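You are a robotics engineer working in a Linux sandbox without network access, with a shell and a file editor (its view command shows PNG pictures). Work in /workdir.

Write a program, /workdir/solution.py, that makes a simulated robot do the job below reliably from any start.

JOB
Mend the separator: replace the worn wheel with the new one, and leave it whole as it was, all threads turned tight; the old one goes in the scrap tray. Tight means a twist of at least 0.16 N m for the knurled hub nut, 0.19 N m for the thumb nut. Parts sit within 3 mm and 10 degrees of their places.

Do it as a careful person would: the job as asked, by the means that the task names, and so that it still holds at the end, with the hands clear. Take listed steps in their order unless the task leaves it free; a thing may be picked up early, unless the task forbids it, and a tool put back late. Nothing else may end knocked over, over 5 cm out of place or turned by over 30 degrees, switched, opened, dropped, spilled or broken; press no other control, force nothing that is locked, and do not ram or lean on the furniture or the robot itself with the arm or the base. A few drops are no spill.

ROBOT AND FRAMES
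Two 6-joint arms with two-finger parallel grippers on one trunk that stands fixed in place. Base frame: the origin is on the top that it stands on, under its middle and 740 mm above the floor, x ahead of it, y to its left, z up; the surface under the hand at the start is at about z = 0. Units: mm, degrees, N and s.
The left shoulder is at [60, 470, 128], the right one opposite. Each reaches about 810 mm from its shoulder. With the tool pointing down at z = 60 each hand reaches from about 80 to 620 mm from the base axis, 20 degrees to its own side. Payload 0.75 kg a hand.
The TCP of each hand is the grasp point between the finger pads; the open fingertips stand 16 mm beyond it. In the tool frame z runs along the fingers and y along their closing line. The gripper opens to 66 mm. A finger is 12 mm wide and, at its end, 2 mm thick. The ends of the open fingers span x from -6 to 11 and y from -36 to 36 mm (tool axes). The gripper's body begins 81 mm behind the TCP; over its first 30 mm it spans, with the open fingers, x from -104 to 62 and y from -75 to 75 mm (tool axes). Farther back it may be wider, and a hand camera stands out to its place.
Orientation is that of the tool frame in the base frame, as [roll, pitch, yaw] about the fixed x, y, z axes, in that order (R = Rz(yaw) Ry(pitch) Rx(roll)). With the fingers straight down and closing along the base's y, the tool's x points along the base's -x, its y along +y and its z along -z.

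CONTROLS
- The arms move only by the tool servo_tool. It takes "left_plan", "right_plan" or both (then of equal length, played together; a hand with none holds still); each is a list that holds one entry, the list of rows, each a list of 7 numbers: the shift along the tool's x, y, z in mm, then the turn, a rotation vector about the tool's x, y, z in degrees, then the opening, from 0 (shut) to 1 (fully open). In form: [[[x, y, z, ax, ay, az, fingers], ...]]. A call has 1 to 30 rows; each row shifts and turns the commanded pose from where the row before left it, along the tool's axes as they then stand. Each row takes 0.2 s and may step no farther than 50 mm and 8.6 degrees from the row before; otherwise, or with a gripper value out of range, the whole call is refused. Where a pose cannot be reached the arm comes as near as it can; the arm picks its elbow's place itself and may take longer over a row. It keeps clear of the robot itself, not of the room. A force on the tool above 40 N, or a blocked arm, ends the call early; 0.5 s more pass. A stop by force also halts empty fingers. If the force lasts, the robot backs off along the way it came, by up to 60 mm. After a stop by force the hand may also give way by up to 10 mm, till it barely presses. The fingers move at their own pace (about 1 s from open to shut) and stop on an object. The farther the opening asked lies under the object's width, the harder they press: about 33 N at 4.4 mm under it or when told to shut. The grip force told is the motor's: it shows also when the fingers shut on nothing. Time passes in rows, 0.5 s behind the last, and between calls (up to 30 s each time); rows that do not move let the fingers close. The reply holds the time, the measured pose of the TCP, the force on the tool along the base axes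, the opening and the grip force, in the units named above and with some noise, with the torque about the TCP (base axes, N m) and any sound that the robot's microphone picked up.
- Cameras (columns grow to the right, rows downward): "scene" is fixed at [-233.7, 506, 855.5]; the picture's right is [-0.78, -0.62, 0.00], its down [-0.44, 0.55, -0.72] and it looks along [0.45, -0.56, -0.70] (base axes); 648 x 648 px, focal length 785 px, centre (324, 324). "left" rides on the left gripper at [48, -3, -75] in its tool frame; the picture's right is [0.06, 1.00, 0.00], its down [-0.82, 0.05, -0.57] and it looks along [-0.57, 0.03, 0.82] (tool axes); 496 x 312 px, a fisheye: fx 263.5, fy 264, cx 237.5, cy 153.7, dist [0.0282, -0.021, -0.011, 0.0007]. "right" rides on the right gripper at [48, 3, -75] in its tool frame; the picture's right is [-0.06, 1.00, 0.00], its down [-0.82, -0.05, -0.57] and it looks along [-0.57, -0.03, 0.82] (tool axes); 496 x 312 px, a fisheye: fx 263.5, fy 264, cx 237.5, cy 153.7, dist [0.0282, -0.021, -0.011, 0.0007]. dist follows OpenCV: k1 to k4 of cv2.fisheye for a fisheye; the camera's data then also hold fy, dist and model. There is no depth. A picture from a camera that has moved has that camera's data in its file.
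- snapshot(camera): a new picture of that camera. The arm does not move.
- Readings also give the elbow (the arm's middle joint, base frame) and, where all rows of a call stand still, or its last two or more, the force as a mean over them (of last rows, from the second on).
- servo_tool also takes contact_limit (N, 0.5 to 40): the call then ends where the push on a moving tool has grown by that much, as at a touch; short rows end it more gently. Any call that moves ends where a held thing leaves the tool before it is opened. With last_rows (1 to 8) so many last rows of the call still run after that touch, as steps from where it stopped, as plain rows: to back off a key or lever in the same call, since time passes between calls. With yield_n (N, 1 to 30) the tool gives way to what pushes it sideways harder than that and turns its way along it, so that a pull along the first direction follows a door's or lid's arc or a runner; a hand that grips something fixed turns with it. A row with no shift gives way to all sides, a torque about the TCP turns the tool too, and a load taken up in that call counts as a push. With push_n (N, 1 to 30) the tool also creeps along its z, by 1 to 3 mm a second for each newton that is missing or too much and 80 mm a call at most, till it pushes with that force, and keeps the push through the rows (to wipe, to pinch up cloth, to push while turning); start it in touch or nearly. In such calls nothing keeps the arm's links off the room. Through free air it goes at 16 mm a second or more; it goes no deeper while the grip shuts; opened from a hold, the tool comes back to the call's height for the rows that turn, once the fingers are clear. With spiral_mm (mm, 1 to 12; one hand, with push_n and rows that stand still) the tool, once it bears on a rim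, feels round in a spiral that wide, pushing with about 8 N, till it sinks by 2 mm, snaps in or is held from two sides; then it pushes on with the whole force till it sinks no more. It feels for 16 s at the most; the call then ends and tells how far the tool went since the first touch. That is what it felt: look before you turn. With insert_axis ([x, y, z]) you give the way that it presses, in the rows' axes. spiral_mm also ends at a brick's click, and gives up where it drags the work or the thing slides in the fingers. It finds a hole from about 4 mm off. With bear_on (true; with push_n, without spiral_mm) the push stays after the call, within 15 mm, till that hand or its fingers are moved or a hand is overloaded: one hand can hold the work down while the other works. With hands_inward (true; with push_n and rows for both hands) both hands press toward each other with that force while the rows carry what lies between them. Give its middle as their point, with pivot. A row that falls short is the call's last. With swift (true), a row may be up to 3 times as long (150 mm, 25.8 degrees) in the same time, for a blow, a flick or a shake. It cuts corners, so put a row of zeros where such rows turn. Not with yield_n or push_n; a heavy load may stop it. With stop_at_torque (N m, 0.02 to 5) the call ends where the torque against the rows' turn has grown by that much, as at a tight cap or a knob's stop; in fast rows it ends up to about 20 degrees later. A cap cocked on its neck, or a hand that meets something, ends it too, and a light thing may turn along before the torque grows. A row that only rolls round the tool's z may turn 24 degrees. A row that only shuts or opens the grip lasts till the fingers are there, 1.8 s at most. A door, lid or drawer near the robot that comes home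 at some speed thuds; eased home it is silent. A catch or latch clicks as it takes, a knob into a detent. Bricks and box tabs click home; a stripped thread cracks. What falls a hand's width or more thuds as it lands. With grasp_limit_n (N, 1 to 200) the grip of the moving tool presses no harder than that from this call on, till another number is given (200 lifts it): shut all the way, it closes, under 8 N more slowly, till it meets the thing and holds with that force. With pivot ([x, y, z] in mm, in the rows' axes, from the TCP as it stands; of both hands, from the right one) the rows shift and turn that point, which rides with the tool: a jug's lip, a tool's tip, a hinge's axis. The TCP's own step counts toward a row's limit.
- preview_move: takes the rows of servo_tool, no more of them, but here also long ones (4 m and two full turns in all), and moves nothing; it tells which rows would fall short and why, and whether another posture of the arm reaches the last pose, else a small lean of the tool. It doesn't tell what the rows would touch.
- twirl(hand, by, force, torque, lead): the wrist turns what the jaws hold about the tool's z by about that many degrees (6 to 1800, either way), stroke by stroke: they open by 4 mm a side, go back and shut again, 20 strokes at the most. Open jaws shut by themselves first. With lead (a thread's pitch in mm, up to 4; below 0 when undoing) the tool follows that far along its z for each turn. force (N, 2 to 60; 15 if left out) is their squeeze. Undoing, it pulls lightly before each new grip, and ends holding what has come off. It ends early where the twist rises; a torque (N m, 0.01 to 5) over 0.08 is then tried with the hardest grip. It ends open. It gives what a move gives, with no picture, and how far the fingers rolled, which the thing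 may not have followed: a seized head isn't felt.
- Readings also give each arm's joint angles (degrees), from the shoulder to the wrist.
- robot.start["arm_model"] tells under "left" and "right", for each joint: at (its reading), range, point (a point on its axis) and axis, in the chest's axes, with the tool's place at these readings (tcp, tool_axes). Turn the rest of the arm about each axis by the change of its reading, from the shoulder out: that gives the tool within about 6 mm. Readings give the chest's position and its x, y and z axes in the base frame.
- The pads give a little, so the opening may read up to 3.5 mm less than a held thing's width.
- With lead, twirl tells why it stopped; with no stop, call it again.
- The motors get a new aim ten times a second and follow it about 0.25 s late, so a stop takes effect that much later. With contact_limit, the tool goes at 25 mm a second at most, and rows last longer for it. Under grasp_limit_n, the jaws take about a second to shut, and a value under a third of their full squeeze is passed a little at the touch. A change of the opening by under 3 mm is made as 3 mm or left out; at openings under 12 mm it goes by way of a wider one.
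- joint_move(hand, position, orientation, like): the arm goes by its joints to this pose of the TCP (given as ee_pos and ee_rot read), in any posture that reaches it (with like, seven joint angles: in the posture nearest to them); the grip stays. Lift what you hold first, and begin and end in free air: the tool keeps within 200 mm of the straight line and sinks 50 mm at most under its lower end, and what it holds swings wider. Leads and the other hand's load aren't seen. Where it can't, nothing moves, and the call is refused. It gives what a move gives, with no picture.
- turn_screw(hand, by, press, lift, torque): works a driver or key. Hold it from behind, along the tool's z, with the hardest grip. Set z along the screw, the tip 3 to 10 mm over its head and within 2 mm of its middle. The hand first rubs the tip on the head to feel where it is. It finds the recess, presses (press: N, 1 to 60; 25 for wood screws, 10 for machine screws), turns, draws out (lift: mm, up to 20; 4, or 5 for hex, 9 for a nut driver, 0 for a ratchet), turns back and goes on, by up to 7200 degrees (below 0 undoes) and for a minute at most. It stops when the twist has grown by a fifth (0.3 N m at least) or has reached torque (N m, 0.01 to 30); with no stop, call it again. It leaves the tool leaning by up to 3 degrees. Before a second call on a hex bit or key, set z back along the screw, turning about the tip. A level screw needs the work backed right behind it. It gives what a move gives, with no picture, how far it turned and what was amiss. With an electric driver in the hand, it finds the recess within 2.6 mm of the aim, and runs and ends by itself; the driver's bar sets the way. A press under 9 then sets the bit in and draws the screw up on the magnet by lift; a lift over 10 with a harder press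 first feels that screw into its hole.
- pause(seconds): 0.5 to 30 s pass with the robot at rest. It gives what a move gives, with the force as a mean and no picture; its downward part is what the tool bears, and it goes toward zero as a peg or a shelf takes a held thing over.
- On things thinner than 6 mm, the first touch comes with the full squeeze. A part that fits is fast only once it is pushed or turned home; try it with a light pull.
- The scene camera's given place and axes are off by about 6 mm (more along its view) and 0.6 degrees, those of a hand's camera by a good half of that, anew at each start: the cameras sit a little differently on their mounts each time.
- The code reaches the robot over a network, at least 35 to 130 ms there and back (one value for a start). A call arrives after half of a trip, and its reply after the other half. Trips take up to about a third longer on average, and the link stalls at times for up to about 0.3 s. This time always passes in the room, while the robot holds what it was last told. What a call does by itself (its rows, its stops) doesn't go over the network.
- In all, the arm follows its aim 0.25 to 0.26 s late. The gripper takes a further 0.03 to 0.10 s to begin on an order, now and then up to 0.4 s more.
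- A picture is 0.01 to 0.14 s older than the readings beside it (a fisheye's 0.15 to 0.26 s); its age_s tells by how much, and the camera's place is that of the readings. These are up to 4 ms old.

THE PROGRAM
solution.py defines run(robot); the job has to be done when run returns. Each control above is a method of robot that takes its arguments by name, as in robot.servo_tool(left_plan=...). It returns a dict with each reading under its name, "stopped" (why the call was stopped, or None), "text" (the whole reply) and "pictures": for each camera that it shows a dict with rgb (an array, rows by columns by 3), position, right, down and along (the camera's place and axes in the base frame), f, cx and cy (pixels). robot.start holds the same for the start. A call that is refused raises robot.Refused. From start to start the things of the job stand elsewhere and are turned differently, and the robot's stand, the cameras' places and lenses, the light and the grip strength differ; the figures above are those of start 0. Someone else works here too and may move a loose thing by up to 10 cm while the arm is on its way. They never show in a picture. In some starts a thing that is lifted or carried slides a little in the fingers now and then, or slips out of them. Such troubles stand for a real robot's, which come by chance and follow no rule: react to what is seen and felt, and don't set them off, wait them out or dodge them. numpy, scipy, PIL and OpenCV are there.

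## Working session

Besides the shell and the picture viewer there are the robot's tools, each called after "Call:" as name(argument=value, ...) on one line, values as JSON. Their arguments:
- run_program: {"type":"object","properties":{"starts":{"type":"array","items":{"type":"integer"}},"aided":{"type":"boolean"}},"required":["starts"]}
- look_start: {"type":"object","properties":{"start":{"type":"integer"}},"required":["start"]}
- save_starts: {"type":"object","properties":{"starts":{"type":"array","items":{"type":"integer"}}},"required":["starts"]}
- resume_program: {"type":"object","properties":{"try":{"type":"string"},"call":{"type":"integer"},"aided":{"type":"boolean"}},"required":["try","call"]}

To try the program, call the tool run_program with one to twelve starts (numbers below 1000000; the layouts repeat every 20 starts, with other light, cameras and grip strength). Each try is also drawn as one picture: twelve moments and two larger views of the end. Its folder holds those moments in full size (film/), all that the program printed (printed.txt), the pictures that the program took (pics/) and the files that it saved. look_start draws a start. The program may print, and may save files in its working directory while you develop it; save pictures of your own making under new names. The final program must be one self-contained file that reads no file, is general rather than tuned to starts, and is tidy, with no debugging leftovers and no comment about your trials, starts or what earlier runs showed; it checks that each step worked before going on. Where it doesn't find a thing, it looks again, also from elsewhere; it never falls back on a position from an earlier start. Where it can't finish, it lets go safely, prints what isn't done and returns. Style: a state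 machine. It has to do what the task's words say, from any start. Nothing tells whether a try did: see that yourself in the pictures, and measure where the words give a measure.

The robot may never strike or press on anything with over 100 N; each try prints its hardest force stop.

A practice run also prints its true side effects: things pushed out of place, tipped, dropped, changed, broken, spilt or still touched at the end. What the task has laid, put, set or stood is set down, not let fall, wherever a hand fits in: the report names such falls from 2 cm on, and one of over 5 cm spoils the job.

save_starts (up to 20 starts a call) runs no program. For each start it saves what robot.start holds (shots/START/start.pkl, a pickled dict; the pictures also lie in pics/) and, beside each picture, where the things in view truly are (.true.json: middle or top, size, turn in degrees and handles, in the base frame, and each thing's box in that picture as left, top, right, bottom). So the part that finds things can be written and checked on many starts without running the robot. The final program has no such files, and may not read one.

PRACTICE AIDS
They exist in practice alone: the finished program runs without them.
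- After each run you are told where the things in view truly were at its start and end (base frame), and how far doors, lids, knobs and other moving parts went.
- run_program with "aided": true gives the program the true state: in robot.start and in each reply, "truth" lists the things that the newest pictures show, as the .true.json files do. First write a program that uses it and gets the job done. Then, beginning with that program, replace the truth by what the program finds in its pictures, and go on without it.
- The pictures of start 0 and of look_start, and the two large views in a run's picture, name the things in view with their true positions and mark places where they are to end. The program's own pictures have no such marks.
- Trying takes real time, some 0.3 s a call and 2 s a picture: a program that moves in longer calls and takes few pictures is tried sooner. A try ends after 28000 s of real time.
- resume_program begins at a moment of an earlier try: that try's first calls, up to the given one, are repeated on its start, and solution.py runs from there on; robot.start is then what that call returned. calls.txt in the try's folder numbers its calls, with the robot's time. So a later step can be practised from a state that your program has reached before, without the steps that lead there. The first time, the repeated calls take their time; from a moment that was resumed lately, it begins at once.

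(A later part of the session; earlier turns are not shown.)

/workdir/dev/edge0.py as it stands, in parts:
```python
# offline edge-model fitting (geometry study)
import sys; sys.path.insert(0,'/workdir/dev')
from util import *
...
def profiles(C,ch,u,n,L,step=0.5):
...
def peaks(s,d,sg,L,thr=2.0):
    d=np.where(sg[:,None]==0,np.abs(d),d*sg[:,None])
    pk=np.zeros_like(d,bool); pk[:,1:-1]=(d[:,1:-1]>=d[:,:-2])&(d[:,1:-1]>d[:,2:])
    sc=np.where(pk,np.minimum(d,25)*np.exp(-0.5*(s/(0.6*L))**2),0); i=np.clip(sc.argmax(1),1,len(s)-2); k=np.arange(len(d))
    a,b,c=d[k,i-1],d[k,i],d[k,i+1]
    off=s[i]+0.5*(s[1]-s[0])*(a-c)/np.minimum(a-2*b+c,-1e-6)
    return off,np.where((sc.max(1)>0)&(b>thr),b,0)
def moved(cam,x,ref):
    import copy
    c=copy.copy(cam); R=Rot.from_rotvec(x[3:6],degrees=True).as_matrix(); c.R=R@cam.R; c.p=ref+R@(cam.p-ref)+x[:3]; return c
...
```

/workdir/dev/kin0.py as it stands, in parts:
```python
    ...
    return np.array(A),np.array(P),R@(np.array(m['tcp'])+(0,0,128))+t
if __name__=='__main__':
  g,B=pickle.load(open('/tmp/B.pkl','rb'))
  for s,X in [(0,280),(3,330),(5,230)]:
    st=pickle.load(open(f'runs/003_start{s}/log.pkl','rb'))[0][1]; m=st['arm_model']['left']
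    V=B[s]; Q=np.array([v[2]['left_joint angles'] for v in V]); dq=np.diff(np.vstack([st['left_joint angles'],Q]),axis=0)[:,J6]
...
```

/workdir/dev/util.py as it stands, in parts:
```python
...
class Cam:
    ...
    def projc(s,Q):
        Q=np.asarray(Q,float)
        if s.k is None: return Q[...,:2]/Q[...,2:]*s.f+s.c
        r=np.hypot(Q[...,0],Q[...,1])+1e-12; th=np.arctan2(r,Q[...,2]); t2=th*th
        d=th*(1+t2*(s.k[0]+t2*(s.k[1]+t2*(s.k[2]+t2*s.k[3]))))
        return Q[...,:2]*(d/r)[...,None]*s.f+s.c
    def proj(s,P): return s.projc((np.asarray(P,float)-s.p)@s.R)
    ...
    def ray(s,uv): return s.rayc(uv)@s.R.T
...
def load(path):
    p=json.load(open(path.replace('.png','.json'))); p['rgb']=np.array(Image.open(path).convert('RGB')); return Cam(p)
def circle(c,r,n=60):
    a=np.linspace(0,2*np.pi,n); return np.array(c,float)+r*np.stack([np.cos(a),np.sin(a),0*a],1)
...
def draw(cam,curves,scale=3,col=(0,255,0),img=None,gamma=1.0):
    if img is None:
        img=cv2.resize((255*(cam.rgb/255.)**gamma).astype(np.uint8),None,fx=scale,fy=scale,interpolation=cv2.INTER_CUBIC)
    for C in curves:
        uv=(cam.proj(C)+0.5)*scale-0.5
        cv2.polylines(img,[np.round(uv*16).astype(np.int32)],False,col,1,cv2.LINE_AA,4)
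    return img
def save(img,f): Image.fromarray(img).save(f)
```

View /tmp/a.png

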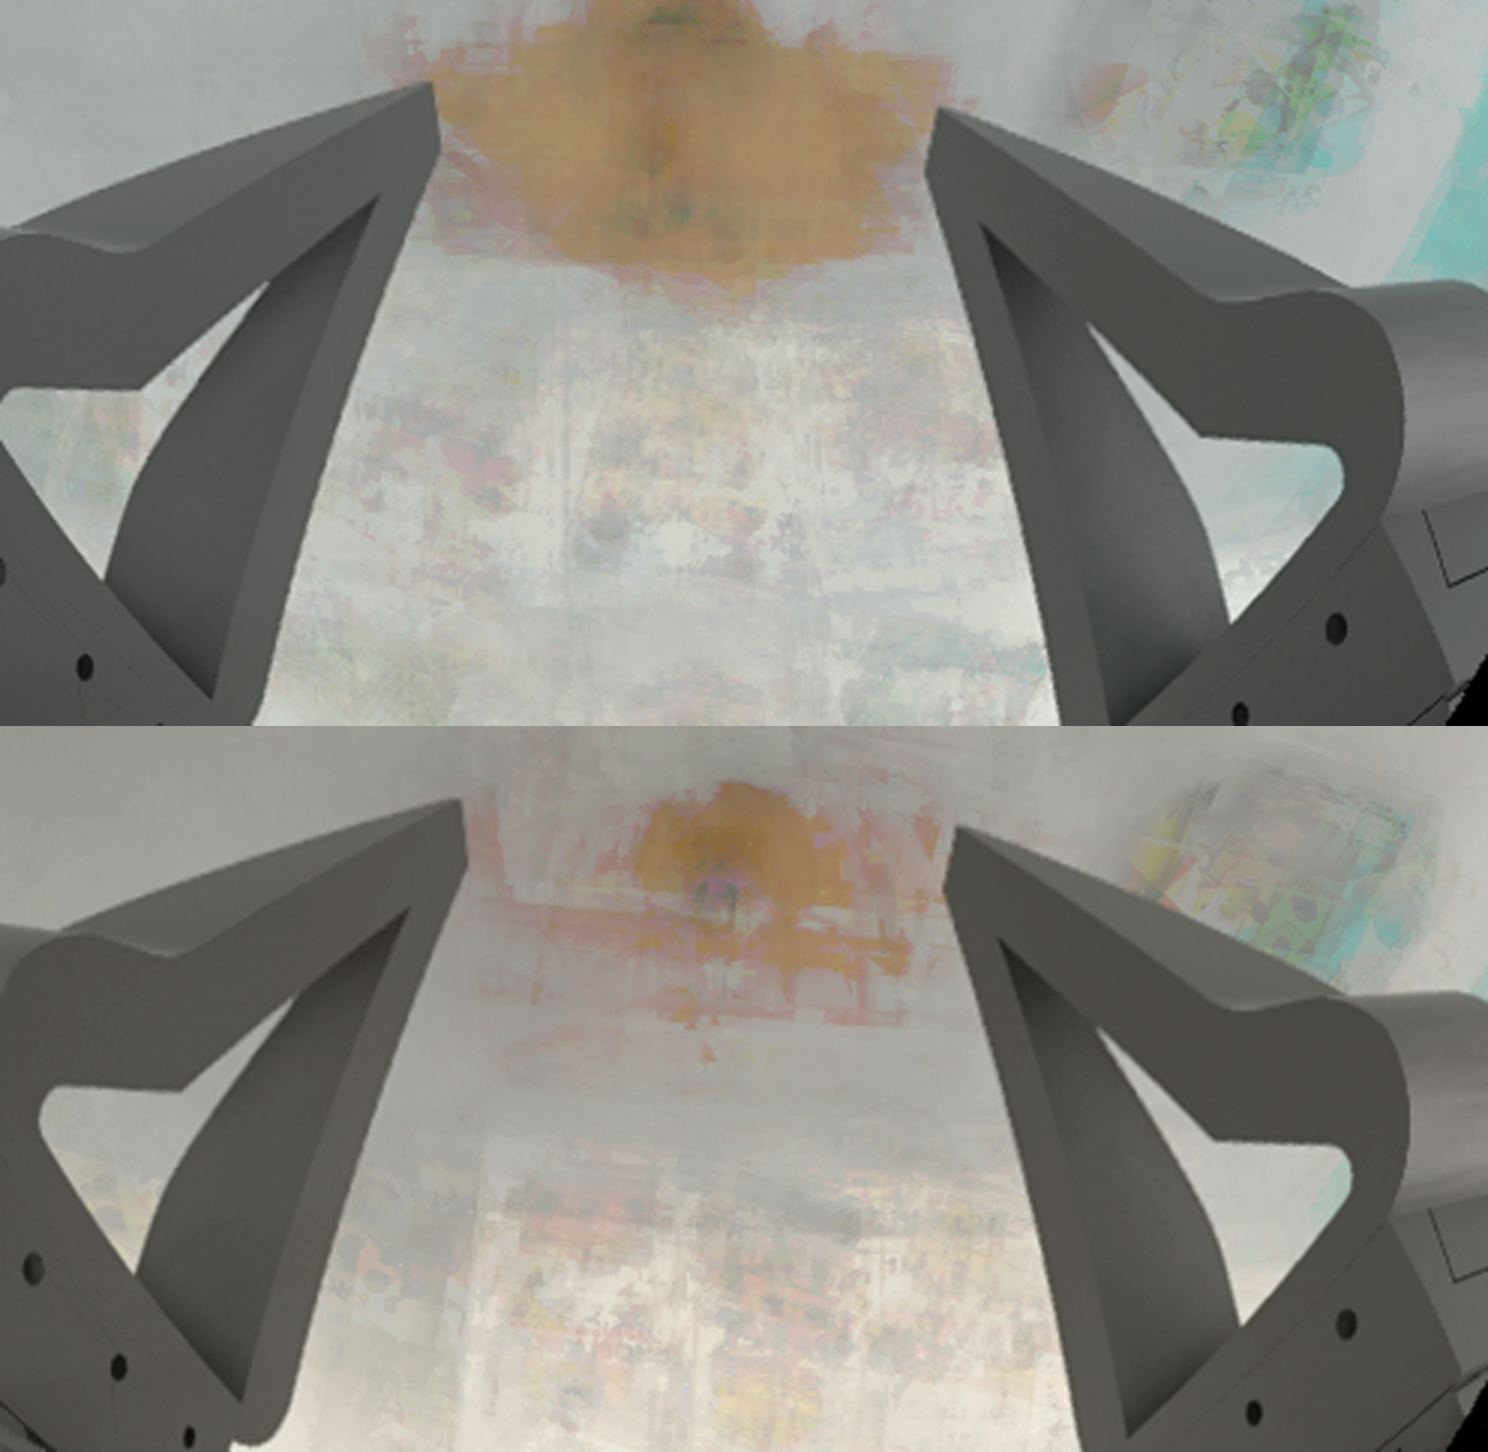

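```bash
mkdir -p /workdir/src && cd /workdir && cat > dev/finger0.py <<'EOF'
import sys; sys.path.insert(0,'/workdir/dev')
from edge0 import *
import copy
np.set_printoptions(precision=2,suppress=True,linewidth=200)
def toolcam(r,p,h):
    c=Cam(p); R=Rot.from_euler('xyz',r[h+'_ee_rot'],degrees=True).as_matrix()
    c.p=R.T@(c.p-r[h+'_ee_pos']); c.R=R.T@c.R; return c
groups=[]
for s in range(20):
    d=pickle.load(open(f'shots/{s}/start.pkl','rb'))
    for h in ('left','right'):
        c=toolcam(d,d['pictures'][h],h); pics=[(c.rgb,66.05)]
        if h=='left' and s in (0,3,5):
            L=pickle.load(open(f'runs/003_start{s}/log.pkl','rb'))
            pics+=[(e[2]['rgb'],e[1]['left_opening']) for e in L if e[0]=='grip' and e[1]['left_opening']>5]
            pics+=[(e[2]['rgb'],66.05) for e in L[10:20:3]]
        groups.append([s,h,c,copy.copy(c),pics])
c0=groups[0][2]; c=copy.copy(c0); c.p=c.p+c.R@np.array([3.2,.8,-.9])
def back(px,y):
    r=c.ray(np.array([px[0]/3,px[1]/3+70])); P=c.p+r*(33+y-c.p[1])/r[1]; P[1]=y; return P
pts=dict(A=back((926,175),0),B=back((939,108),0),C=back((1050,680),0),B2=back((944,108),2),D=back((1330,282),12),E=back((1095,330),0),F=back((1200,436),0),G=back((1325,445),0),H=back((1335,512),0),I=back((1240,618),0))
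print(pts)
SEG=[('A','B',6,1),('C','A',24,1),('B2','D',24,1),('E','F',6,1),('F','G',6,1),('H','I',6,1)]
names=list(pts); X=np.array([pts[k] for k in names])
def samples(X,op):
    P=[];T=[];S=[]
    for sg in (1,-1):
        Y=X.copy();Y[:,1]=sg*(Y[:,1]+op/2)
        for a,b,n,_ in SEG:
            a=Y[names.index(a)];b=Y[names.index(b)];t=(np.arange(n)+1)/(n+1)
            P.append(a+(b-a)*t[:,None]);T.append(np.tile((b-a)/np.linalg.norm(b-a),(n,1)));S+=[sg]*n
    return np.concatenate(P),np.concatenate(T),np.array(S)
segid=np.tile(np.concatenate([[i]*s[2] for i,s in enumerate(SEG)]),2)
def meas(cam,rgb,op,L):
    P,T,S=samples(X,op); u=cam.proj(P); t=cam.proj(P+.2*T)-u; t/=np.linalg.norm(t,axis=1,keepdims=True)
    n=np.stack([t[:,1],-t[:,0]],1)*S[:,None]*np.array([1,1,1,-1,-1,-1])[segid][:,None]
    n*=np.array([1,1,1,1,1,1])[segid][:,None]
    s,d=profiles({'lum':rgb.mean(2).astype(np.float32)},np.array(['lum']*len(u)),u,n,L)
    off,st=peaks(s,d,-np.ones(len(u)),L,6)
    st*=(u[:,0]>4)&(u[:,0]<470)&(u[:,1]<307)
    return u+off[:,None]*n,n,st
if __name__=='__main__':
  X0=X.copy(); nx=X.size; dev={}
  for it,L in enumerate((20,16,12,8,6,4,3,3,2,2,2)):
    H=np.zeros((nx,nx));b=np.zeros(nx);keep=[];res=[]
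    for gi,(s,h,cn,cam,pics) in enumerate(groups):
        Js=[];Ks=[];rs=[]
        for rgb,op in pics:
            q,n,st=meas(cam,rgb,op,L); P=samples(X,op)[0]; f=lambda c,P:((c.proj(P)-q)*n).sum(1)
            r=f(cam,P); w=np.minimum(st/15,1)/np.sqrt(1+(r/(L/5))**2)/(L/4); res.append(np.where(st>0,r,np.nan))
            J=np.stack([(f(cam,samples(X+.01*np.eye(nx)[j].reshape(-1,3),op)[0])-r)/.01 for j in range(nx)],1)
            K=[(f(moved(cam,np.eye(6)[j]*.01,cam.p),P)-r)/.01 for j in range(6)]
            for j in range(3):
                c=copy.deepcopy(cam)
                if j==0:c.f=c.f*1.0001
                else:c.c[j-1]+=.01
                K.append((f(c,P)-r)/.01)
            Js.append(J*w[:,None]);Ks.append(np.stack(K,1)*w[:,None]);rs.append(r*w)
        J=np.vstack(Js);K=np.vstack(Ks);r=np.concatenate(rs)
        d=np.r_[cam.p-cn.p,Rot.from_matrix(cam.R@cn.R.T).as_rotvec(degrees=True),100*(cam.f[0]/cn.f[0]-1),cam.c-cn.c]; dev[gi]=d
        W=np.diag(1/np.array([4,3,4,.4,.4,.4,.5,1.5,1.5])**2)
        A=np.linalg.inv(K.T@K+W);B=K.T@J;kr=K.T@r+W@d
        H+=J.T@J-B.T@A@B;b+=J.T@r-B.T@A@kr;keep.append((gi,A,B,kr))
    W=np.full(X.shape,1/3.**2 if it>2 else 100.); 
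    x=-np.linalg.solve(H+np.diag(W.ravel()),b+(W*(X-X0)).ravel()*(it>2)*.1); X=X+x.reshape(-1,3)
    for gi,A,B,kr in keep:
        y=-A@(kr+B@x); c=moved(groups[gi][3],y,groups[gi][3].p); c.f=c.f*(1+y[6]/100); c.c=c.c+y[7:9]; groups[gi][3]=c
  res=np.array(res); print([(SEG[i][:2],round(float(np.nanmedian(np.abs(res[:,segid==i]))),2),round(float(np.isfinite(res[:,segid==i]).mean()),2)) for i in range(len(SEG))])
  for k,p in zip(names,X): print(k,p)
  Dv=np.array([np.r_[groups[g][2].R.T@d[:3],groups[g][2].R.T@d[3:6],d[6:]] for g,d in dev.items()])
  print(Dv.mean(0),Dv.std(0),np.abs(Dv).max(0)); print(Dv[[0,6,10]])
  ims=[]
  for gi,k in ((0,0),(10,3),(13,0),(24,0)):
    s,h,cn,cam,pics=groups[gi]; cam.rgb=pics[k][0]; img=draw(cam,[],1.5,gamma=.7)
    for p in cam.proj(samples(X,pics[k][1])[0]): cv2.circle(img,tuple(np.round(((p+.5)*1.5-.5)*16).astype(int)),16,(0,255,0),-1,cv2.LINE_AA,4)
    ims.append(img)
  save(np.vstack([np.hstack(ims[:2]),np.hstack(ims[2:])]),'/tmp/a.png')
EOF
time python3 dev/finger0.py
```

```text
{'A': array([-3.28,  0.  , 17.88]), 'B': array([ 6.61,  0.  , 18.57]), 'C': array([-13.18,   0.  , -49.52]), 'B2': array([ 5.07,  2.  , 22.27]), 'D': array([ 23.18,  12.  , -40.47]), 'E': array([ 11.07,   0.  , -31.45]), 'F': array([ 15.5 ,   0.  , -46.95]), 'G': array([ 23.51,   0.  , -55.25]), 'H': array([ 21.9 ,   0.  , -58.38]), 'I': array([ 11.92,   0.  , -58.29])}
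[(('A', 'B'), 0.14, 0.83), (('C', 'A'), 0.12, 0.8), (('B2', 'D'), 0.14, 0.89), (('E', 'F'), 0.25, 0.71), (('F', 'G'), 0.15, 0.74), (('H', 'I'), 0.26, 0.62)]
A [-1.11  0.02 16.5 ]
B [ 6.29 -0.42 15.17]
C [-14.23   1.01 -50.  ]
B2 [ 7.09  1.22 22.23]
D [ 20.01  22.47 -36.46]
E [ 11.67   0.5  -31.52]
F [ 16.52  -0.16 -48.03]
G [ 23.43  -0.12 -55.19]
H [ 22.19   0.19 -58.76]
I [ 12.03   0.55 -58.63]
[ 0.33  0.05  0.03  0.    0.07 -0.01 -0.2  -0.23  0.3 ] [1.83 1.31 2.91 0.2  0.21 0.26 0.76 1.24 1.39] [4.01 3.36 6.51 0.56 0.54 0.79 1.74 2.85 3.24]
[[ 2.72  0.75 -1.3   0.02  0.47  0.38 -1.35 -0.79  1.17]
 [ 1.38  1.43 -1.99  0.05  0.01 -0.04 -1.74  2.85 -1.15]
 [-0.25 -0.43 -0.64 -0.2   0.46 -0.79  1.45 -1.34  0.77]]
real	0m19.802s
user	0m19.461s
sys	0m0.208s
```

View /tmp/a.png

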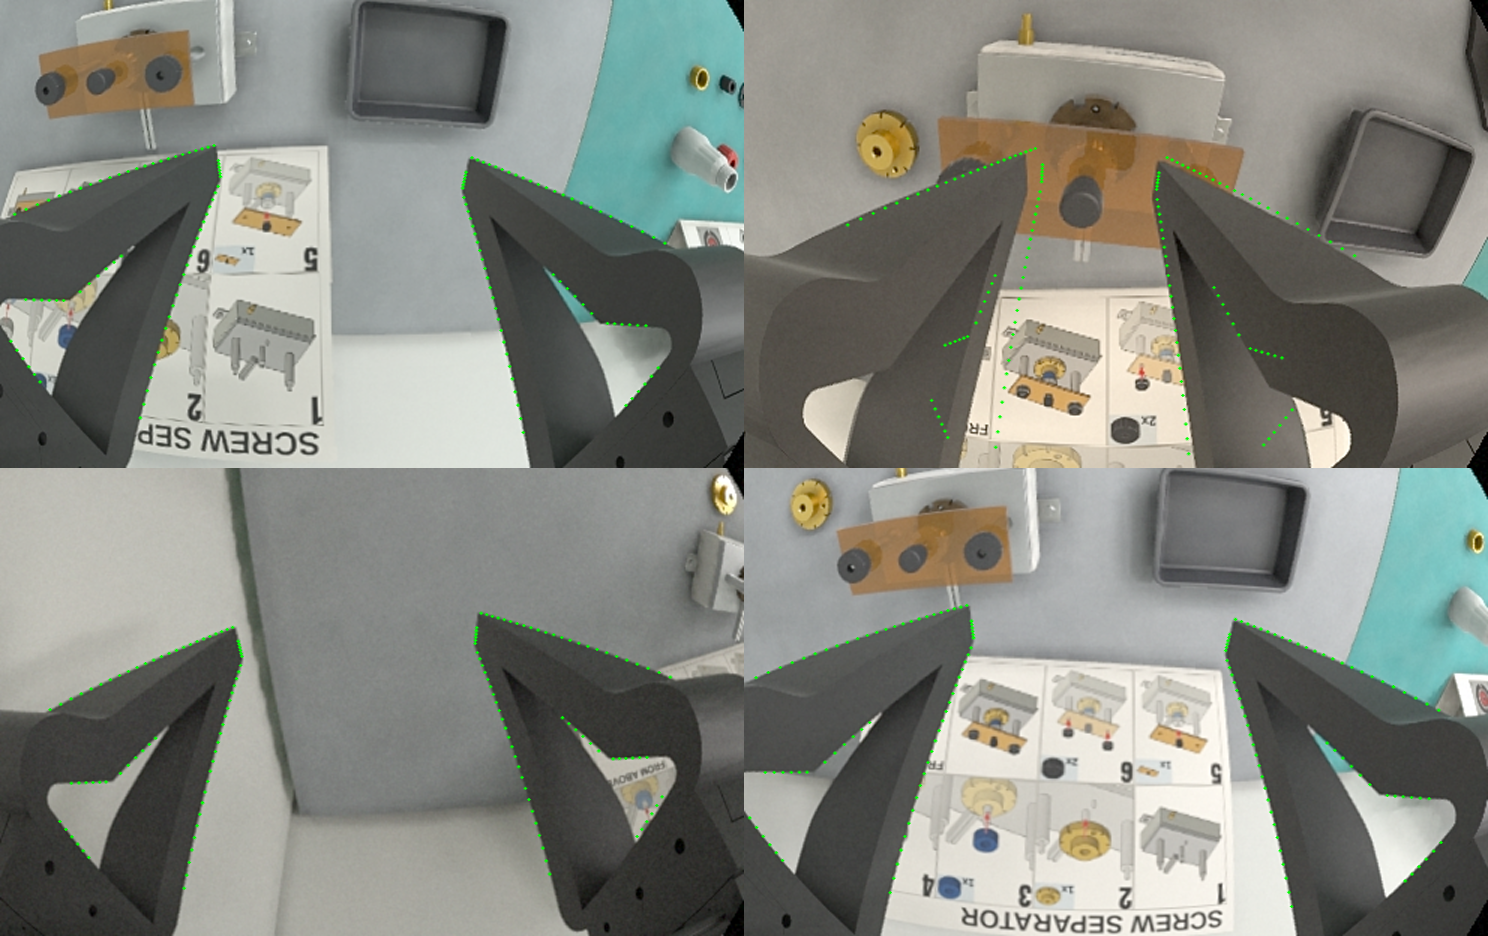

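```bash
cd /workdir && python3 - <<'EOF'
s=open('dev/finger0.py').read()
s=s.replace("print(pts)\n","pts.update(A=np.array([-1.11,0,16.5]),B=np.array([6.29,-.2,15.17]),C=np.array([-14.23,1,-50]),B2=np.array([7.09,1.22,22.23]),D=np.array([20.,22.47,-36.46]))\n")
s=s.replace("    st*=(u[:,0]>4)","    if op<60: st*=segid<3\n    st*=(u[:,0]>4)")
s=s.replace("  X0=X.copy();","""  for g in groups:
    cam=g[3]; b=cv2.GaussianBlur(g[4][0][0].mean(2).astype(np.float32),(0,0),2); gy,gx=np.gradient(b); m=np.hypot(gx,gy)+3; gx/=m; gy/=m
    P,T,S=samples(X,66); q,n,_=meas(cam,g[4][0][0],66,2); k=segid<3; P=P[k]; n=n[k]
    sh=np.stack(np.meshgrid(np.arange(-10,10.1,1),np.arange(-10,10.1,1),np.arange(-16,16.1,2)),-1).reshape(-1,3)
    u=np.clip(np.round(cam.projc(((P-cam.p)@cam.R)[None]-sh[:,None])).astype(int),0,(495,311))
    sc=(np.maximum(0,gx[u[...,1],u[...,0]]*n[:,0]+gy[u[...,1],u[...,0]]*n[:,1])**2).mean(1)
    cam.p=cam.p+cam.R@sh[sc.argmax()]; print(g[0],g[1],sh[sc.argmax()],round(sc.max(),2),end=' | ')
  X0=X.copy();""").replace("(20,16,12,8,6,4,3,3,2,2,2)","(5,5,5,5,5,4,4,4,3,3,3,2,2,2,2)").replace("if it>2 else 100.","if it>0 else 100.").replace("np.array([4,3,4,","np.array([5,3,5,")
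open('dev/finger0.py','w').write(s)
EOF
time python3 dev/finger0.py
```

```text
0 left [ 4.  0. -2.] 0.68 | 0 right [ 0. -1.  4.] 0.69 | 1 left [ 4. -2. -4.] 0.74 | 1 right [-1.  1. -2.] 0.7 | 2 left [ 1. -2.  2.] 0.64 | 2 right [-2. -5.  0.] 0.68 | 3 left [ 0.  2. -4.] 0.66 | 3 right [-2.  0.  4.] 0.7 | 4 left [1. 0. 6.] 0.62 | 4 right [-2.  2.  4.] 0.57 | 5 left [ 3. -3.  8.] 0.65 | 5 right [-2.  1.  2.] 0.68 | 6 left [0. 0. 2.] 0.66 | 6 right [ 0.  0. -6.] 0.66 | 7 left [ 3. -5. -4.] 0.67 | 7 right [ 0. -2.  4.] 0.67 | 8 left [2. 0. 6.] 0.68 | 8 right [3. 2. 2.] 0.65 | 9 left [1. 1. 2.] 0.63 | 9 right [4. 2. 2.] 0.56 | 10 left [1. 2. 0.] 0.6 | 10 right [ 2. -3. -6.] 0.55 | 11 left [-1. -3.  0.] 0.63 | 11 right [ 1.  0. -4.] 0.68 | 12 left [1. 2. 2.] 0.73 | 12 right [-1.  2.  4.] 0.62 | 13 left [-2. -1.  0.] 0.7 | 13 right [ 3.  0. -4.] 0.66 | 14 left [0. 0. 2.] 0.69 | 14 right [1. 0. 0.] 0.6 | 15 left [0. 2. 4.] 0.61 | 15 right [-3. -2.  0.] 0.66 | 16 left [ 1. -1.  6.] 0.62 | 16 right [ 1. -1.  0.] 0.64 | 17 left [ 4. -1. -2.] 0.69 | 17 right [-3. -1. -8.] 0.68 | 18 left [ 4.  4. -2.] 0.72 | 18 right [-1.  0.  0.] 0.73 | 19 left [ 0. -1.  0.] 0.58 | 19 right [-1.  2. -4.] 0.57 | [(('A', 'B'), 0.09, 0.91), (('C', 'A'), 0.1, 0.95), (('B2', 'D'), 0.1, 0.92), (('E', 'F'), 0.15, 0.77), (('F', 'G'), 0.17, 0.59), (('H', 'I'), 0.17, 0.37)]
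A [-0.89 -0.1  16.03]
B [ 6.58 -0.06 16.06]
C [-24.55   6.51 -48.64]
B2 [ 7.94 -0.16 20.91]
D [ 18.74  24.22 -34.06]
E [  7.72   6.22 -32.34]
F [  9.76   7.1  -42.47]
G [ 22.61   7.88 -56.02]
H [ 21.52   9.06 -54.78]
I [ 11.21   8.02 -55.42]
[ 0.61 -0.06 -0.14 -0.01  0.02  0.01 -0.02  0.09  0.11] [2.1  1.93 4.13 0.17 0.23 0.23 0.26 0.86 0.68] [4.46 4.99 9.46 0.49 0.74 0.67 1.15 2.62 2.17]
[[ 3.26  0.79 -2.69  0.49  0.74  0.39 -0.19  1.81 -0.95]
 [ 0.9   2.07 -4.22  0.15  0.02 -0.03  0.1   1.75 -0.09]
 [ 3.91 -3.27  9.46  0.03  0.07 -0.05 -1.15  2.62 -2.17]]
real	0m44.559s
user	0m42.911s
sys	0m1.055s
```

```bash
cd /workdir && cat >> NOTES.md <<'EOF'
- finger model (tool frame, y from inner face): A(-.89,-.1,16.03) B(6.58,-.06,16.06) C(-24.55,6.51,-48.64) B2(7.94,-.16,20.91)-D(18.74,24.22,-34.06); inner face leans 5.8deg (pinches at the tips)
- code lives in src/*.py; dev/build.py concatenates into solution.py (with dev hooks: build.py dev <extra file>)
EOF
cat > src/a_head.py <<'EOF'
"""Mend the screw separator: take it apart, change the wheel, and build it up again.

The hand cameras do all the measuring. Edge models of the separator, of its parts and of the
robot's own fingers are fitted to their pictures; the same fits calibrate each arm's joints and
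camera mount. Units are mm, degrees, N and s; a pose is a 4 x 4 matrix.
"""
import cv2
import numpy as np
from scipy.spatial.transform import Rotation

EOF
cat > src/b_geom.py <<'EOF'

# ---------------------------------------------------------------------------------- geometry

def rot(turn):
    """Rotation matrix of a rotation vector."""
    return cv2.Rodrigues(np.radians(np.asarray(turn, float)))[0]


def rotvec(matrix):
    return Rotation.from_matrix(matrix[:3, :3]).as_rotvec(degrees=True)


def pose(place=(0, 0, 0), turn=(0, 0, 0)):
    matrix = np.eye(4)
    matrix[:3, :3] = rot(turn)
    matrix[:3, 3] = place
    return matrix


def upright(place, yaw=0.0):
    return pose(place, (0, 0, yaw))


def hand_down(place, yaw=0.0):
    """Tool pose with the fingers straight down; at yaw 0 its camera looks ahead of the robot."""
    return upright(place, yaw) @ np.diag([-1.0, 1.0, -1.0, 1.0])


def inverse(matrix):
    out = np.eye(4)
    out[:3, :3] = matrix[:3, :3].T
    out[:3, 3] = -matrix[:3, :3].T @ matrix[:3, 3]
    return out


def carry(matrix, points):
    return np.asarray(points, float) @ matrix[:3, :3].T + matrix[:3, 3]


def shifted(matrix, shift=(0, 0, 0), turn=(0, 0, 0)):
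    """The pose moved along, and turned in place about, the axes of the frame it is given in."""
    out = matrix.copy()
    out[:3, :3] = rot(turn) @ matrix[:3, :3]
    out[:3, 3] += shift
    return out


def difference(to, start):
    """Shift and turn that lead from one pose to another, for `shifted`."""
    return np.r_[to[:3, 3] - start[:3, 3], rotvec(to[:3, :3] @ start[:3, :3].T)]


def wrap(angle, period=360.0):
    return (angle + period / 2) % period - period / 2


def yaw_of(matrix):
    """Turn about the vertical, of an upright thing or of a hand that points down."""
    return float(np.degrees(np.arctan2(-matrix[0, 1], matrix[1, 1])))


def lean_of(matrix):
    return float(np.degrees(np.arccos(np.clip(matrix[2, 2], -1, 1))))


def norm(vector):
    return np.linalg.norm(vector, axis=-1)


def unit(vector):
    return vector / (norm(vector)[..., None] + 1e-12)


class Lens:
    """Pinhole or fisheye projection; `error` is focal length in percent and centre in pixels."""

    def __init__(self, data, error=(0.0, 0.0, 0.0)):
        self.focal = np.array([data["f"], data.get("fy", data["f"])]) * (1 + error[0] / 100)
        self.centre = np.array([data["cx"] + error[1], data["cy"] + error[2]])
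        self.bend = data["dist"] if data.get("model") == "fisheye" else None

    def _stretch(self, angle):
        square, k = angle * angle, self.bend
        return 1 + square * (k[0] + square * (k[1] + square * (k[2] + square * k[3])))

    def project(self, points):
        if self.bend is None:
            return points[..., :2] / np.maximum(points[..., 2:], 1.0) * self.focal + self.centre
        radius = np.hypot(points[..., 0], points[..., 1]) + 1e-9
        angle = np.minimum(np.arctan2(radius, points[..., 2]), 1.4)
        scale = angle * self._stretch(angle) / radius
        return points[..., :2] * scale[..., None] * self.focal + self.centre

    def rays(self, pixels):
        flat = (np.asarray(pixels, float) - self.centre) / self.focal
        if self.bend is None:
            return unit(np.concatenate([flat, np.ones_like(flat[..., :1])], -1))
        radius = norm(flat) + 1e-9
        angle = radius
        for _ in range(6):
            angle = radius / self._stretch(angle)
        side = flat * (np.sin(angle) / radius)[..., None]
        return np.concatenate([side, np.cos(angle)[..., None]], -1)

EOF
cat > src/c_shape.py <<'EOF'

# ------------------------------------------------------------------------------- edge models

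GREY, RED, WARM, COLD = range(4)            # picture channels in which an edge is sought
ANY, FAR, NEAR = 0, -1, 1                   # on which side of a thing an edge counts
DARK, BLACK, EITHER = (GREY, -1), (RED, -1), (GREY, 0)
AMBER, BLUE, LIGHT = (WARM, 1), (COLD, 1), (GREY, 1)


class Shape:
    """A rigid thing: points on its edges, and solids that hide what lies behind them.

    An edge's `look` is a channel and whether its inner side is higher (1) or lower (-1) in it.
    """

    def __init__(self):
        self.edges = np.zeros((0, 13))      # point, tangent, outward, channel, sign, side, weight
        self.walls = []                     # upright cylinders, whose outline depends on the eye
        self.drums = []
        self.boxes = []

    @staticmethod
    def _rows(points, tangents, outward, look, side, weight):
        rows = np.empty((len(points), 13))
        rows[:, 0:3], rows[:, 3:6], rows[:, 6:9] = points, tangents, outward
        rows[:, 9:] = (*look, side, weight)
        return rows

    @classmethod
    def _straight(cls, start, end, outward, look, side, weight, step):
        start, end = np.array(start, float), np.array(end, float)
        count = max(2, int(norm(end - start) / step))
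        points = start + np.outer((np.arange(count) + 1) / (count + 1), end - start)
        return cls._rows(points, unit(end - start), outward, look, side, weight)

    def line(self, start, end, outward, look, side=ANY, weight=1.0, step=4.0):
        rows = self._straight(start, end, outward, look, side, weight, step)
        self.edges = np.vstack([self.edges, rows])
        return self

    def rim(self, radius, z, look, side=ANY, at=(0, 0), weight=1.0):
        count = int(np.clip(3 * radius + 6, 12, 64))
        angle = (np.arange(count) + 0.5) * 2 * np.pi / count
        outward = np.stack([np.cos(angle), np.sin(angle), 0 * angle], 1)
        rows = self._rows(np.r_[at, z] + radius * outward, np.cross((0, 0, 1), outward), outward,
                          look, side, weight)
        self.edges = np.vstack([self.edges, rows])
        return self

    def frame(self, half_x, half_y, z, look, side=ANY, weight=1.0):
        for s in (1, -1):
            x, y = s * half_x, s * half_y
            self.line((x, -y, z), (x, y, z), (s, 0, 0), look, side, weight)
            self.line((-x, y, z), (x, y, z), (0, s, 0), look, side, weight)
        return self

    def wall(self, radius, low, high, look, at=(0, 0), weight=1.0):
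        self.walls.append((np.array(at, float), radius, low, high, look, weight))
        return self

    def drum(self, radius, low, high, at=(0, 0)):
        self.drums.append((*at, radius, low, high))
        return self

    def box(self, low, high):
        self.boxes.append((np.array(low, float), np.array(high, float)))
        return self

    def outline(self, eye):
        """The edge points that count when the thing is seen from `eye`."""
        facing = ((eye - self.edges[:, :3]) * self.edges[:, 6:9]).sum(1)
        parts = [self.edges[self.edges[:, 11] * facing >= 0]]
        for at, radius, low, high, look, weight in self.walls:
            away = eye[:2] - at
            if norm(away) > 1.6 * radius:
                for s in (1, -1):
                    angle = np.arctan2(away[1], away[0]) + s * np.arccos(radius / norm(away))
                    outward = np.array([np.cos(angle), np.sin(angle), 0])
                    foot = at + radius * outward[:2]
                    parts.append(self._straight((*foot, low), (*foot, high), outward, look, ANY,
                                                weight, 3.5))
        return np.vstack(parts)

    def hides(self, points, eye, grow=-0.4):
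        """Which points lie behind this thing's solids, these grown by `grow`."""
        way = eye - points + 1e-9
        hidden = np.zeros(len(points), bool)
        for x, y, radius, low, high in self.drums:
            off = points[:, :2] - (x, y)
            a, b = (way[:, :2] ** 2).sum(1), (off * way[:, :2]).sum(1)
            root = np.sqrt(np.maximum(b * b - a * ((off ** 2).sum(1) - (radius + grow) ** 2), 0))
            ends = (np.array([[low - grow], [high + grow]]) - points[:, 2]) / way[:, 2]
            enter = np.maximum(np.maximum((-b - root) / a, ends.min(0)), 0)
            hidden |= enter < np.minimum(np.minimum((root - b) / a, ends.max(0)), 1)
        for low, high in self.boxes:
            ends = np.stack([(low - grow - points) / way, (high + grow - points) / way])
            hidden |= np.maximum(ends.min(0).max(1), 0) < np.minimum(ends.max(0).min(1), 1)
        return hidden

EOF
cat > src/d_parts.py <<'EOF'

TIP = 16.0                                  # the fingertips stand this far beyond the TCP
FULL_OPEN = 66.0
# Corners of a finger in the tool frame, with y counted outward from its gripping face.
FINGER_TIP = np.array([(-0.89, -0.1, 16.03), (6.58, -0.06, 16.06)])
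FINGER_BACK = np.array([(-24.55, 6.51, -48.64), (-0.89, -0.1, 16.03)])
FINGER_FRONT = np.array([(7.94, -0.16, 20.91), (18.74, 24.22, -34.06)])


def finger_points(points, opening, side):
    return (points + (0, opening / 2, 0)) * (1, side, 1)


def fingers_shape(opening):
    shape = Shape()
    for s in (1, -1):
        shape.line(*finger_points(FINGER_TIP, opening, s), (0, -s, 0), DARK, step=1.2)
        shape.line(*finger_points(FINGER_BACK, opening, s), (0, -s, 0), DARK, step=3.0)
        shape.line(*finger_points(FINGER_FRONT, opening, s), (0, s, 0), DARK, step=3.0)
    return shape


# Each part has its origin in the middle of its underside.

def base_shape():
    shape = Shape().box((-47.3, -72, 0), (47.3, 72, 49.6))
    shape.frame(47.3, 72.05, 49.6, EITHER, FAR).frame(47.3, 72.05, 49.6, EITHER, NEAR, 0.6)
    for y in (52, -52):
        shape.drum(7, 50, 112, (0, y)).wall(6.9, 52, 110, EITHER, (0, y), 0.4)
    return shape


def guard_shape():
    shape = Shape().box((-27.7, -67.8, 0.4), (27.7, 67.8, 5.2)).drum(8.7, 14, 24.1).drum(6.5, 5, 14)
    shape.frame(27.65, 67.8, 5.2, AMBER, FAR).frame(27.65, 67.8, 0.45, AMBER, NEAR)
    return shape.rim(8.67, 24.1, BLACK, FAR).wall(8.67, 14, 24, BLACK)


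def thumb_nut_shape():
    shape = Shape().drum(12.3, 4.7, 16).drum(8, 0, 5).wall(12.6, 5, 16, BLACK)
    return shape.rim(12.3, 16, BLACK, FAR).rim(12.3, 4.7, BLACK, NEAR).rim(3.1, 16, DARK)


def hub_nut_shape():
    return Shape().drum(15, 0, 16)


def collar_shape():
    return Shape().drum(12, 0, 11).wall(12, 1, 10, BLUE)


def wheel_shape(look):
    shape = Shape().drum(27.7, 0, 10.3).drum(15, 10, 22)
    return shape.rim(27.7, 10.3, look, FAR).rim(27.7, 0, look, NEAR)

EOF
cat > src/e_vision.py <<'EOF'

# ------------------------------------------------------------------------------------ vision

class Picture:
    """A picture, balanced to a grey table, in the channels that the edge models use."""

    def __init__(self, data):
        self.data = {key: value for key, value in data.items() if key != "rgb"}
        rgb = data["rgb"].astype(np.float32)
        self.height, self.width = rgb.shape[:2]
        level = rgb.mean(2)
        plain = (np.ptp(rgb, axis=2) < 0.25 * level) & (level > 0.8 * np.percentile(level, 60))
        if plain.sum() > 500:
            rgb *= 130 / np.median(rgb[plain], axis=0)
        self.rgb = rgb
        warm = 300 * (rgb[..., 0] - rgb[..., 2]) / (rgb.sum(2) + 30)
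        self.channels = [rgb.mean(2), rgb[..., 0].copy(), warm, -warm]
        self.blocked = np.zeros(rgb.shape[:2], np.uint8)
        self._slopes = {}

    def block_fingers(self, lens, from_tool, opening, margin=3):
        """Mark the pixels that the hand's own fingers fill."""
        self.blocked[:] = 0
        for s in (1, -1):
            back, front = (lens.project(carry(from_tool, np.linspace(*finger_points(line, opening, s), 12)))
                           for line in (FINGER_BACK, FINGER_FRONT))
            outer = self.width * (0.5 + s)
            corners = [*back, *front, (outer, front[-1, 1] - 12), (outer, 2 * self.height),
                       back[0] + 4 * (back[0] - back[1])]
            cv2.fillPoly(self.blocked, [np.round(corners).astype(np.int32)], 1)
        self.blocked = cv2.dilate(self.blocked, np.ones((2 * margin + 1,) * 2))

    def _index(self, pixels):
        index = np.clip(np.round(pixels), 0, (self.width - 1, self.height - 1)).astype(int)
        return index[..., 1], index[..., 0]

    def shows(self, pixels, fingers=False):
        inside = ((pixels > 3) & (pixels < (self.width - 4, self.height - 4))).all(-1)
        return inside if fingers else inside & (self.blocked[self._index(pixels)] == 0)

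    def at(self, image, pixels):
        return image[self._index(pixels)]

    def agreement(self, edges, pixels, normals):
        """How well the picture's slope at these pixels suits the edges, from 0 to 1."""
        result = np.zeros(pixels.shape[:-1])
        for channel in np.unique(edges[:, 9]).astype(int):
            if channel not in self._slopes:
                soft = cv2.GaussianBlur(self.channels[channel], (0, 0), 1.4)
                slope = np.stack(np.gradient(soft)[::-1], -1)
                self._slopes[channel] = slope / (norm(slope)[..., None] + 2.5)
            mine = edges[:, 9] == channel
            fall = -(self.at(self._slopes[channel], pixels[..., mine, :]) * normals[mine]).sum(-1)
            sign = edges[mine, 10]
            result[..., mine] = np.where(sign == 0, np.abs(fall), np.maximum(sign * fall, 0)) ** 2
        return result

    def find_edges(self, edges, pixels, normals, reach):
        """Offset and strength of the best edge along each normal, within `reach` pixels."""
        steps = np.arange(-reach - 1.5, reach + 1.51, 0.5)
        across = normals[:, None, ::-1] * (-1, 1)
        profile = np.zeros((len(pixels), len(steps)))
        for channel in np.unique(edges[:, 9]).astype(int):
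            mine = edges[:, 9] == channel
            path = pixels[mine, None] + steps[:, None] * normals[mine, None]
            for side in (-1, 0, 1):
                where = (path + side * across[mine]).astype(np.float32)
                profile[mine] += cv2.remap(self.channels[channel], where, None, cv2.INTER_CUBIC,
                                           borderMode=cv2.BORDER_REPLICATE) / 3
        fall = (profile[:, :-4] - profile[:, 4:]) / 2
        fall = np.where(edges[:, 10:11] == 0, np.abs(fall), fall * edges[:, 10:11])
        before, here, after, steps = fall[:, :-2], fall[:, 1:-1], fall[:, 2:], steps[3:-3]
        peak = (here >= before) & (here > after) & (here > 2.0)
        merit = peak * np.minimum(here, 25) * np.exp(-0.5 * (steps / (0.6 * reach)) ** 2)
        best = np.arange(len(merit)), merit.argmax(1)
        bend = np.minimum(before[best] - 2 * here[best] + after[best], -1e-6)
        offset = steps[best[1]] + np.clip(0.25 * (before[best] - after[best]) / bend, -0.5, 0.5)
        return offset, here[best] * peak[best]


def seen_edges(picture, lens, things, index):
    """Visible edge points of one of the things, with their pixels and outward normals.

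    A thing is a shape with its pose in the camera's frame; a shape without solids is the fingers.
    """
    shape, placed = things[index]
    edges = shape.outline(inverse(placed)[:3, 3])
    points = carry(placed, edges[:, :3])
    pixels = lens.project(points)
    keep = picture.shows(pixels, fingers=not shape.drums and not shape.boxes)
    for number, (other, where) in enumerate(things):
        back = inverse(where)
        keep &= ~other.hides(carry(back, points), back[:3, 3], -0.4 if number == index else 0.6)
    edges, pixels = edges[keep], pixels[keep]
    along, outward = (lens.project(carry(placed, edges[:, :3] + 0.2 * edges[:, k:k + 3])) - pixels
                      for k in (3, 6))
    normals = unit(along[:, ::-1] * (1, -1))
    return edges, pixels, normals * np.where((normals * outward).sum(1) < 0, -1, 1)[:, None]


def best_shift(picture, lens, things, index, shifts):
    """Which of the shifts (camera frame) lays a thing best on the picture, and how well."""
    edges, _, normals = seen_edges(picture, lens, things, index)
    if len(edges) < 8:
        return 0, 0.0
    pixels = lens.project(carry(things[index][1], edges[:, :3]) + shifts[:, None])
    score = picture.agreement(edges, pixels, normals) @ edges[:, 12] / edges[:, 12].sum()
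    return int(score.argmax()), float(score.max())


def grid(*spans):
    """All combinations of (half width, step) spans, one a row."""
    axes = [np.arange(-round(half / step), round(half / step) + 1) * step for half, step in spans]
    return np.stack(np.meshgrid(*axes, indexing="ij"), -1).reshape(-1, len(spans)).astype(float)


def fit_edges(picture, scene, mean, covariance, start=None, reaches=(5, 4, 3, 2, 2), fitted=None):
    """Fit the unknowns of `scene` to a picture, under a Gaussian prior.

    `scene` maps the unknowns to a lens and a list of things; the first `fitted` of these are
    measured, and the rest only hide them. Gives the unknowns, their covariance, and for each
    measured thing the share of its edge points that were found, and their number.
    """
    prior = np.linalg.inv(covariance)
    x = np.array(mean if start is None else start, float)
    information, support = prior, []
    for reach in reaches:
        lens, things = scene(x)
        found, support = [], []
        for index in range(len(things) if fitted is None else fitted):
            edges, pixels, normals = seen_edges(picture, lens, things, index)
            if len(edges) == 0:
                support.append((0.0, 0))
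                continue
            offset, strength = picture.find_edges(edges, pixels, normals, reach)
            weight = np.minimum(strength / 10, 1) * edges[:, 12]
            found.append((index, edges[:, :3], pixels + offset[:, None] * normals, normals, weight))
            hit = (strength > 3) & (np.abs(offset) < 1.0)
            support.append((float(hit @ edges[:, 12] / edges[:, 12].sum()), len(edges)))
        if not found:
            break

        def misfit(values):
            lens, things = scene(values)
            return np.concatenate([((lens.project(carry(things[i][1], points)) - goal) * normals).sum(1)
                                   for i, points, goal, normals, _ in found])

        error = misfit(x)
        slope = np.stack([(misfit(x + step) - error) / 0.01 for step in 0.01 * np.eye(len(x))], 1)
        trust = np.concatenate([entry[4] for entry in found]) / (0.4 * reach) ** 2
        change = np.zeros(len(x))
        for _ in range(5):
            weight = trust / (1 + ((error + slope @ change) / (0.22 * reach)) ** 2)
            information = prior + slope.T @ (slope * weight[:, None])
            change = -np.linalg.solve(information, slope.T @ (weight * error) + prior @ (x - mean))
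        x = x + change
    return x, np.linalg.inv(information), support

EOF
cat > src/f_arm.py <<'EOF'

# -------------------------------------------------------------------------------------- arms

JOINTS = [0, 1, 3, 4, 5, 6]                 # the six of the seven listed joints that move
FRICTION = np.array([0.3, 0.65, 0.45, 0.35, 0.4, 0.2])   # how far each joint trails its command

# An arm's calibration: its parts, and how far each may lie from nought before anything is seen.
OFFSETS, SAG, STAND = slice(0, 6), slice(6, 8), slice(8, 11)
MOUNT_SHIFT, MOUNT_TURN, LENS, SITE = slice(11, 14), slice(14, 17), slice(17, 20), slice(20, 23)
SPREAD = np.r_[1, 1.2, 1.2, 2.5, 2, 2.5, 0.4, 0.4, 1.5, 0.2, 0.2,
               3, 3, 6, 0.4, 0.4, 0.4, 0.6, 1.5, 1.5, 20, 20, 10]
SLACK = np.array([0.3, 0.3, 0.3, 0.1, 0.1, 0.1])         # what is left in any single picture


class Arm:
    """One arm with its camera. Poses are true ones, as far as the calibration knows them."""

    def __init__(self, robot, side):
        self.robot, self.side = robot, side
        start = robot.start
        model = start["arm_model"][side]
        chest = np.array(start["chest position"], float)
        self.axes = unit(np.array(model["axis"], float)[JOINTS])
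        self.points = np.array(model["point"], float)[JOINTS] + chest
        self.zero = np.array(model["at"], float)[JOINTS]
        self.limits = np.array(model["range"], float)[JOINTS]
        self.tool = pose(np.array(model["tcp"]) + chest)
        self.tool[:3, :3] = Rotation.from_matrix(np.array(model["tool_axes"]).T).as_matrix()
        data = start["pictures"][side]
        self.lens_data = {key: value for key, value in data.items() if key != "rgb"}
        self.nominal_mount = inverse(self.read_pose(start)) @ camera_pose(data)
        self.values = np.zeros(len(SPREAD))
        self.covariance = np.diag(SPREAD ** 2)
        self.grip = 1.0
        self.take(start)
        self.command = self.joints.copy()

    # kinematics

    def chain(self, joints):
        """Tool pose at these joint angles, and how it moves with each of them."""
        placed, axes, points = np.eye(4), [], []
        for axis, point, angle in zip(self.axes, self.points, joints - self.zero):
            axes.append(placed[:3, :3] @ axis)
            points.append(placed[:3, :3] @ point + placed[:3, 3])
            link = pose(turn=axis * angle)
            link[:3, 3] = point - link[:3, :3] @ point
            placed = placed @ link
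        placed = placed @ self.tool
        axes = np.array(axes)
        return placed, np.vstack([np.radians(np.cross(axes, placed[:3, 3] - points)).T, axes.T])

    def true_pose(self, joints, values=None):
        values = self.values if values is None else values
        lever = self.chain(joints)[1][2, 1:3]
        bent = joints + values[OFFSETS]
        bent[1:3] += values[SAG] * (lever + (7.5, 5.0)) / 3
        rise, roll, pitch = values[STAND]
        return pose((0, 0, rise), (roll, pitch, 0)) @ self.chain(bent)[0]

    def solve(self, target, joints, forward=None):
        """Joint angles near `joints` that give a pose, or None where there are none."""
        forward = forward or self.true_pose
        for _ in range(40):
            error = difference(target, forward(joints))
            if norm(error) < 0.01:
                return joints
            slope = self.chain(joints)[1]
            step = np.linalg.solve(slope.T @ slope + 1e-3 * np.eye(6), slope.T @ error)
            joints = joints + step * min(1.0, 15 / np.abs(step).max())
        return None

    def reaches(self, target, margin=4.0):
        """Whether a pose lies well within the joints' ranges."""
        joints = self.joints
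        for share in (0.25, 0.5, 0.75, 1.0):
            way = share * difference(target, self.pose)
            joints = self.solve(shifted(self.pose, way[:3], way[3:]), joints)
            if joints is None:
                return False
        return bool(((joints > self.limits[:, 0] + margin) & (joints < self.limits[:, 1] - margin)).all())

    # readings

    def read_pose(self, reply):
        placed = pose(reply[self.side + "_ee_pos"])
        placed[:3, :3] = Rotation.from_euler("xyz", reply[self.side + "_ee_rot"], degrees=True).as_matrix()
        return placed

    def take(self, reply):
        """Note the readings of a reply. The read pose tells the joints more finely than their own."""
        rough = np.array(reply[self.side + "_joint angles"], float)[JOINTS]
        placed, slope = self.chain(rough)
        trust = slope.T * (100, 100, 100, 400, 400, 400)
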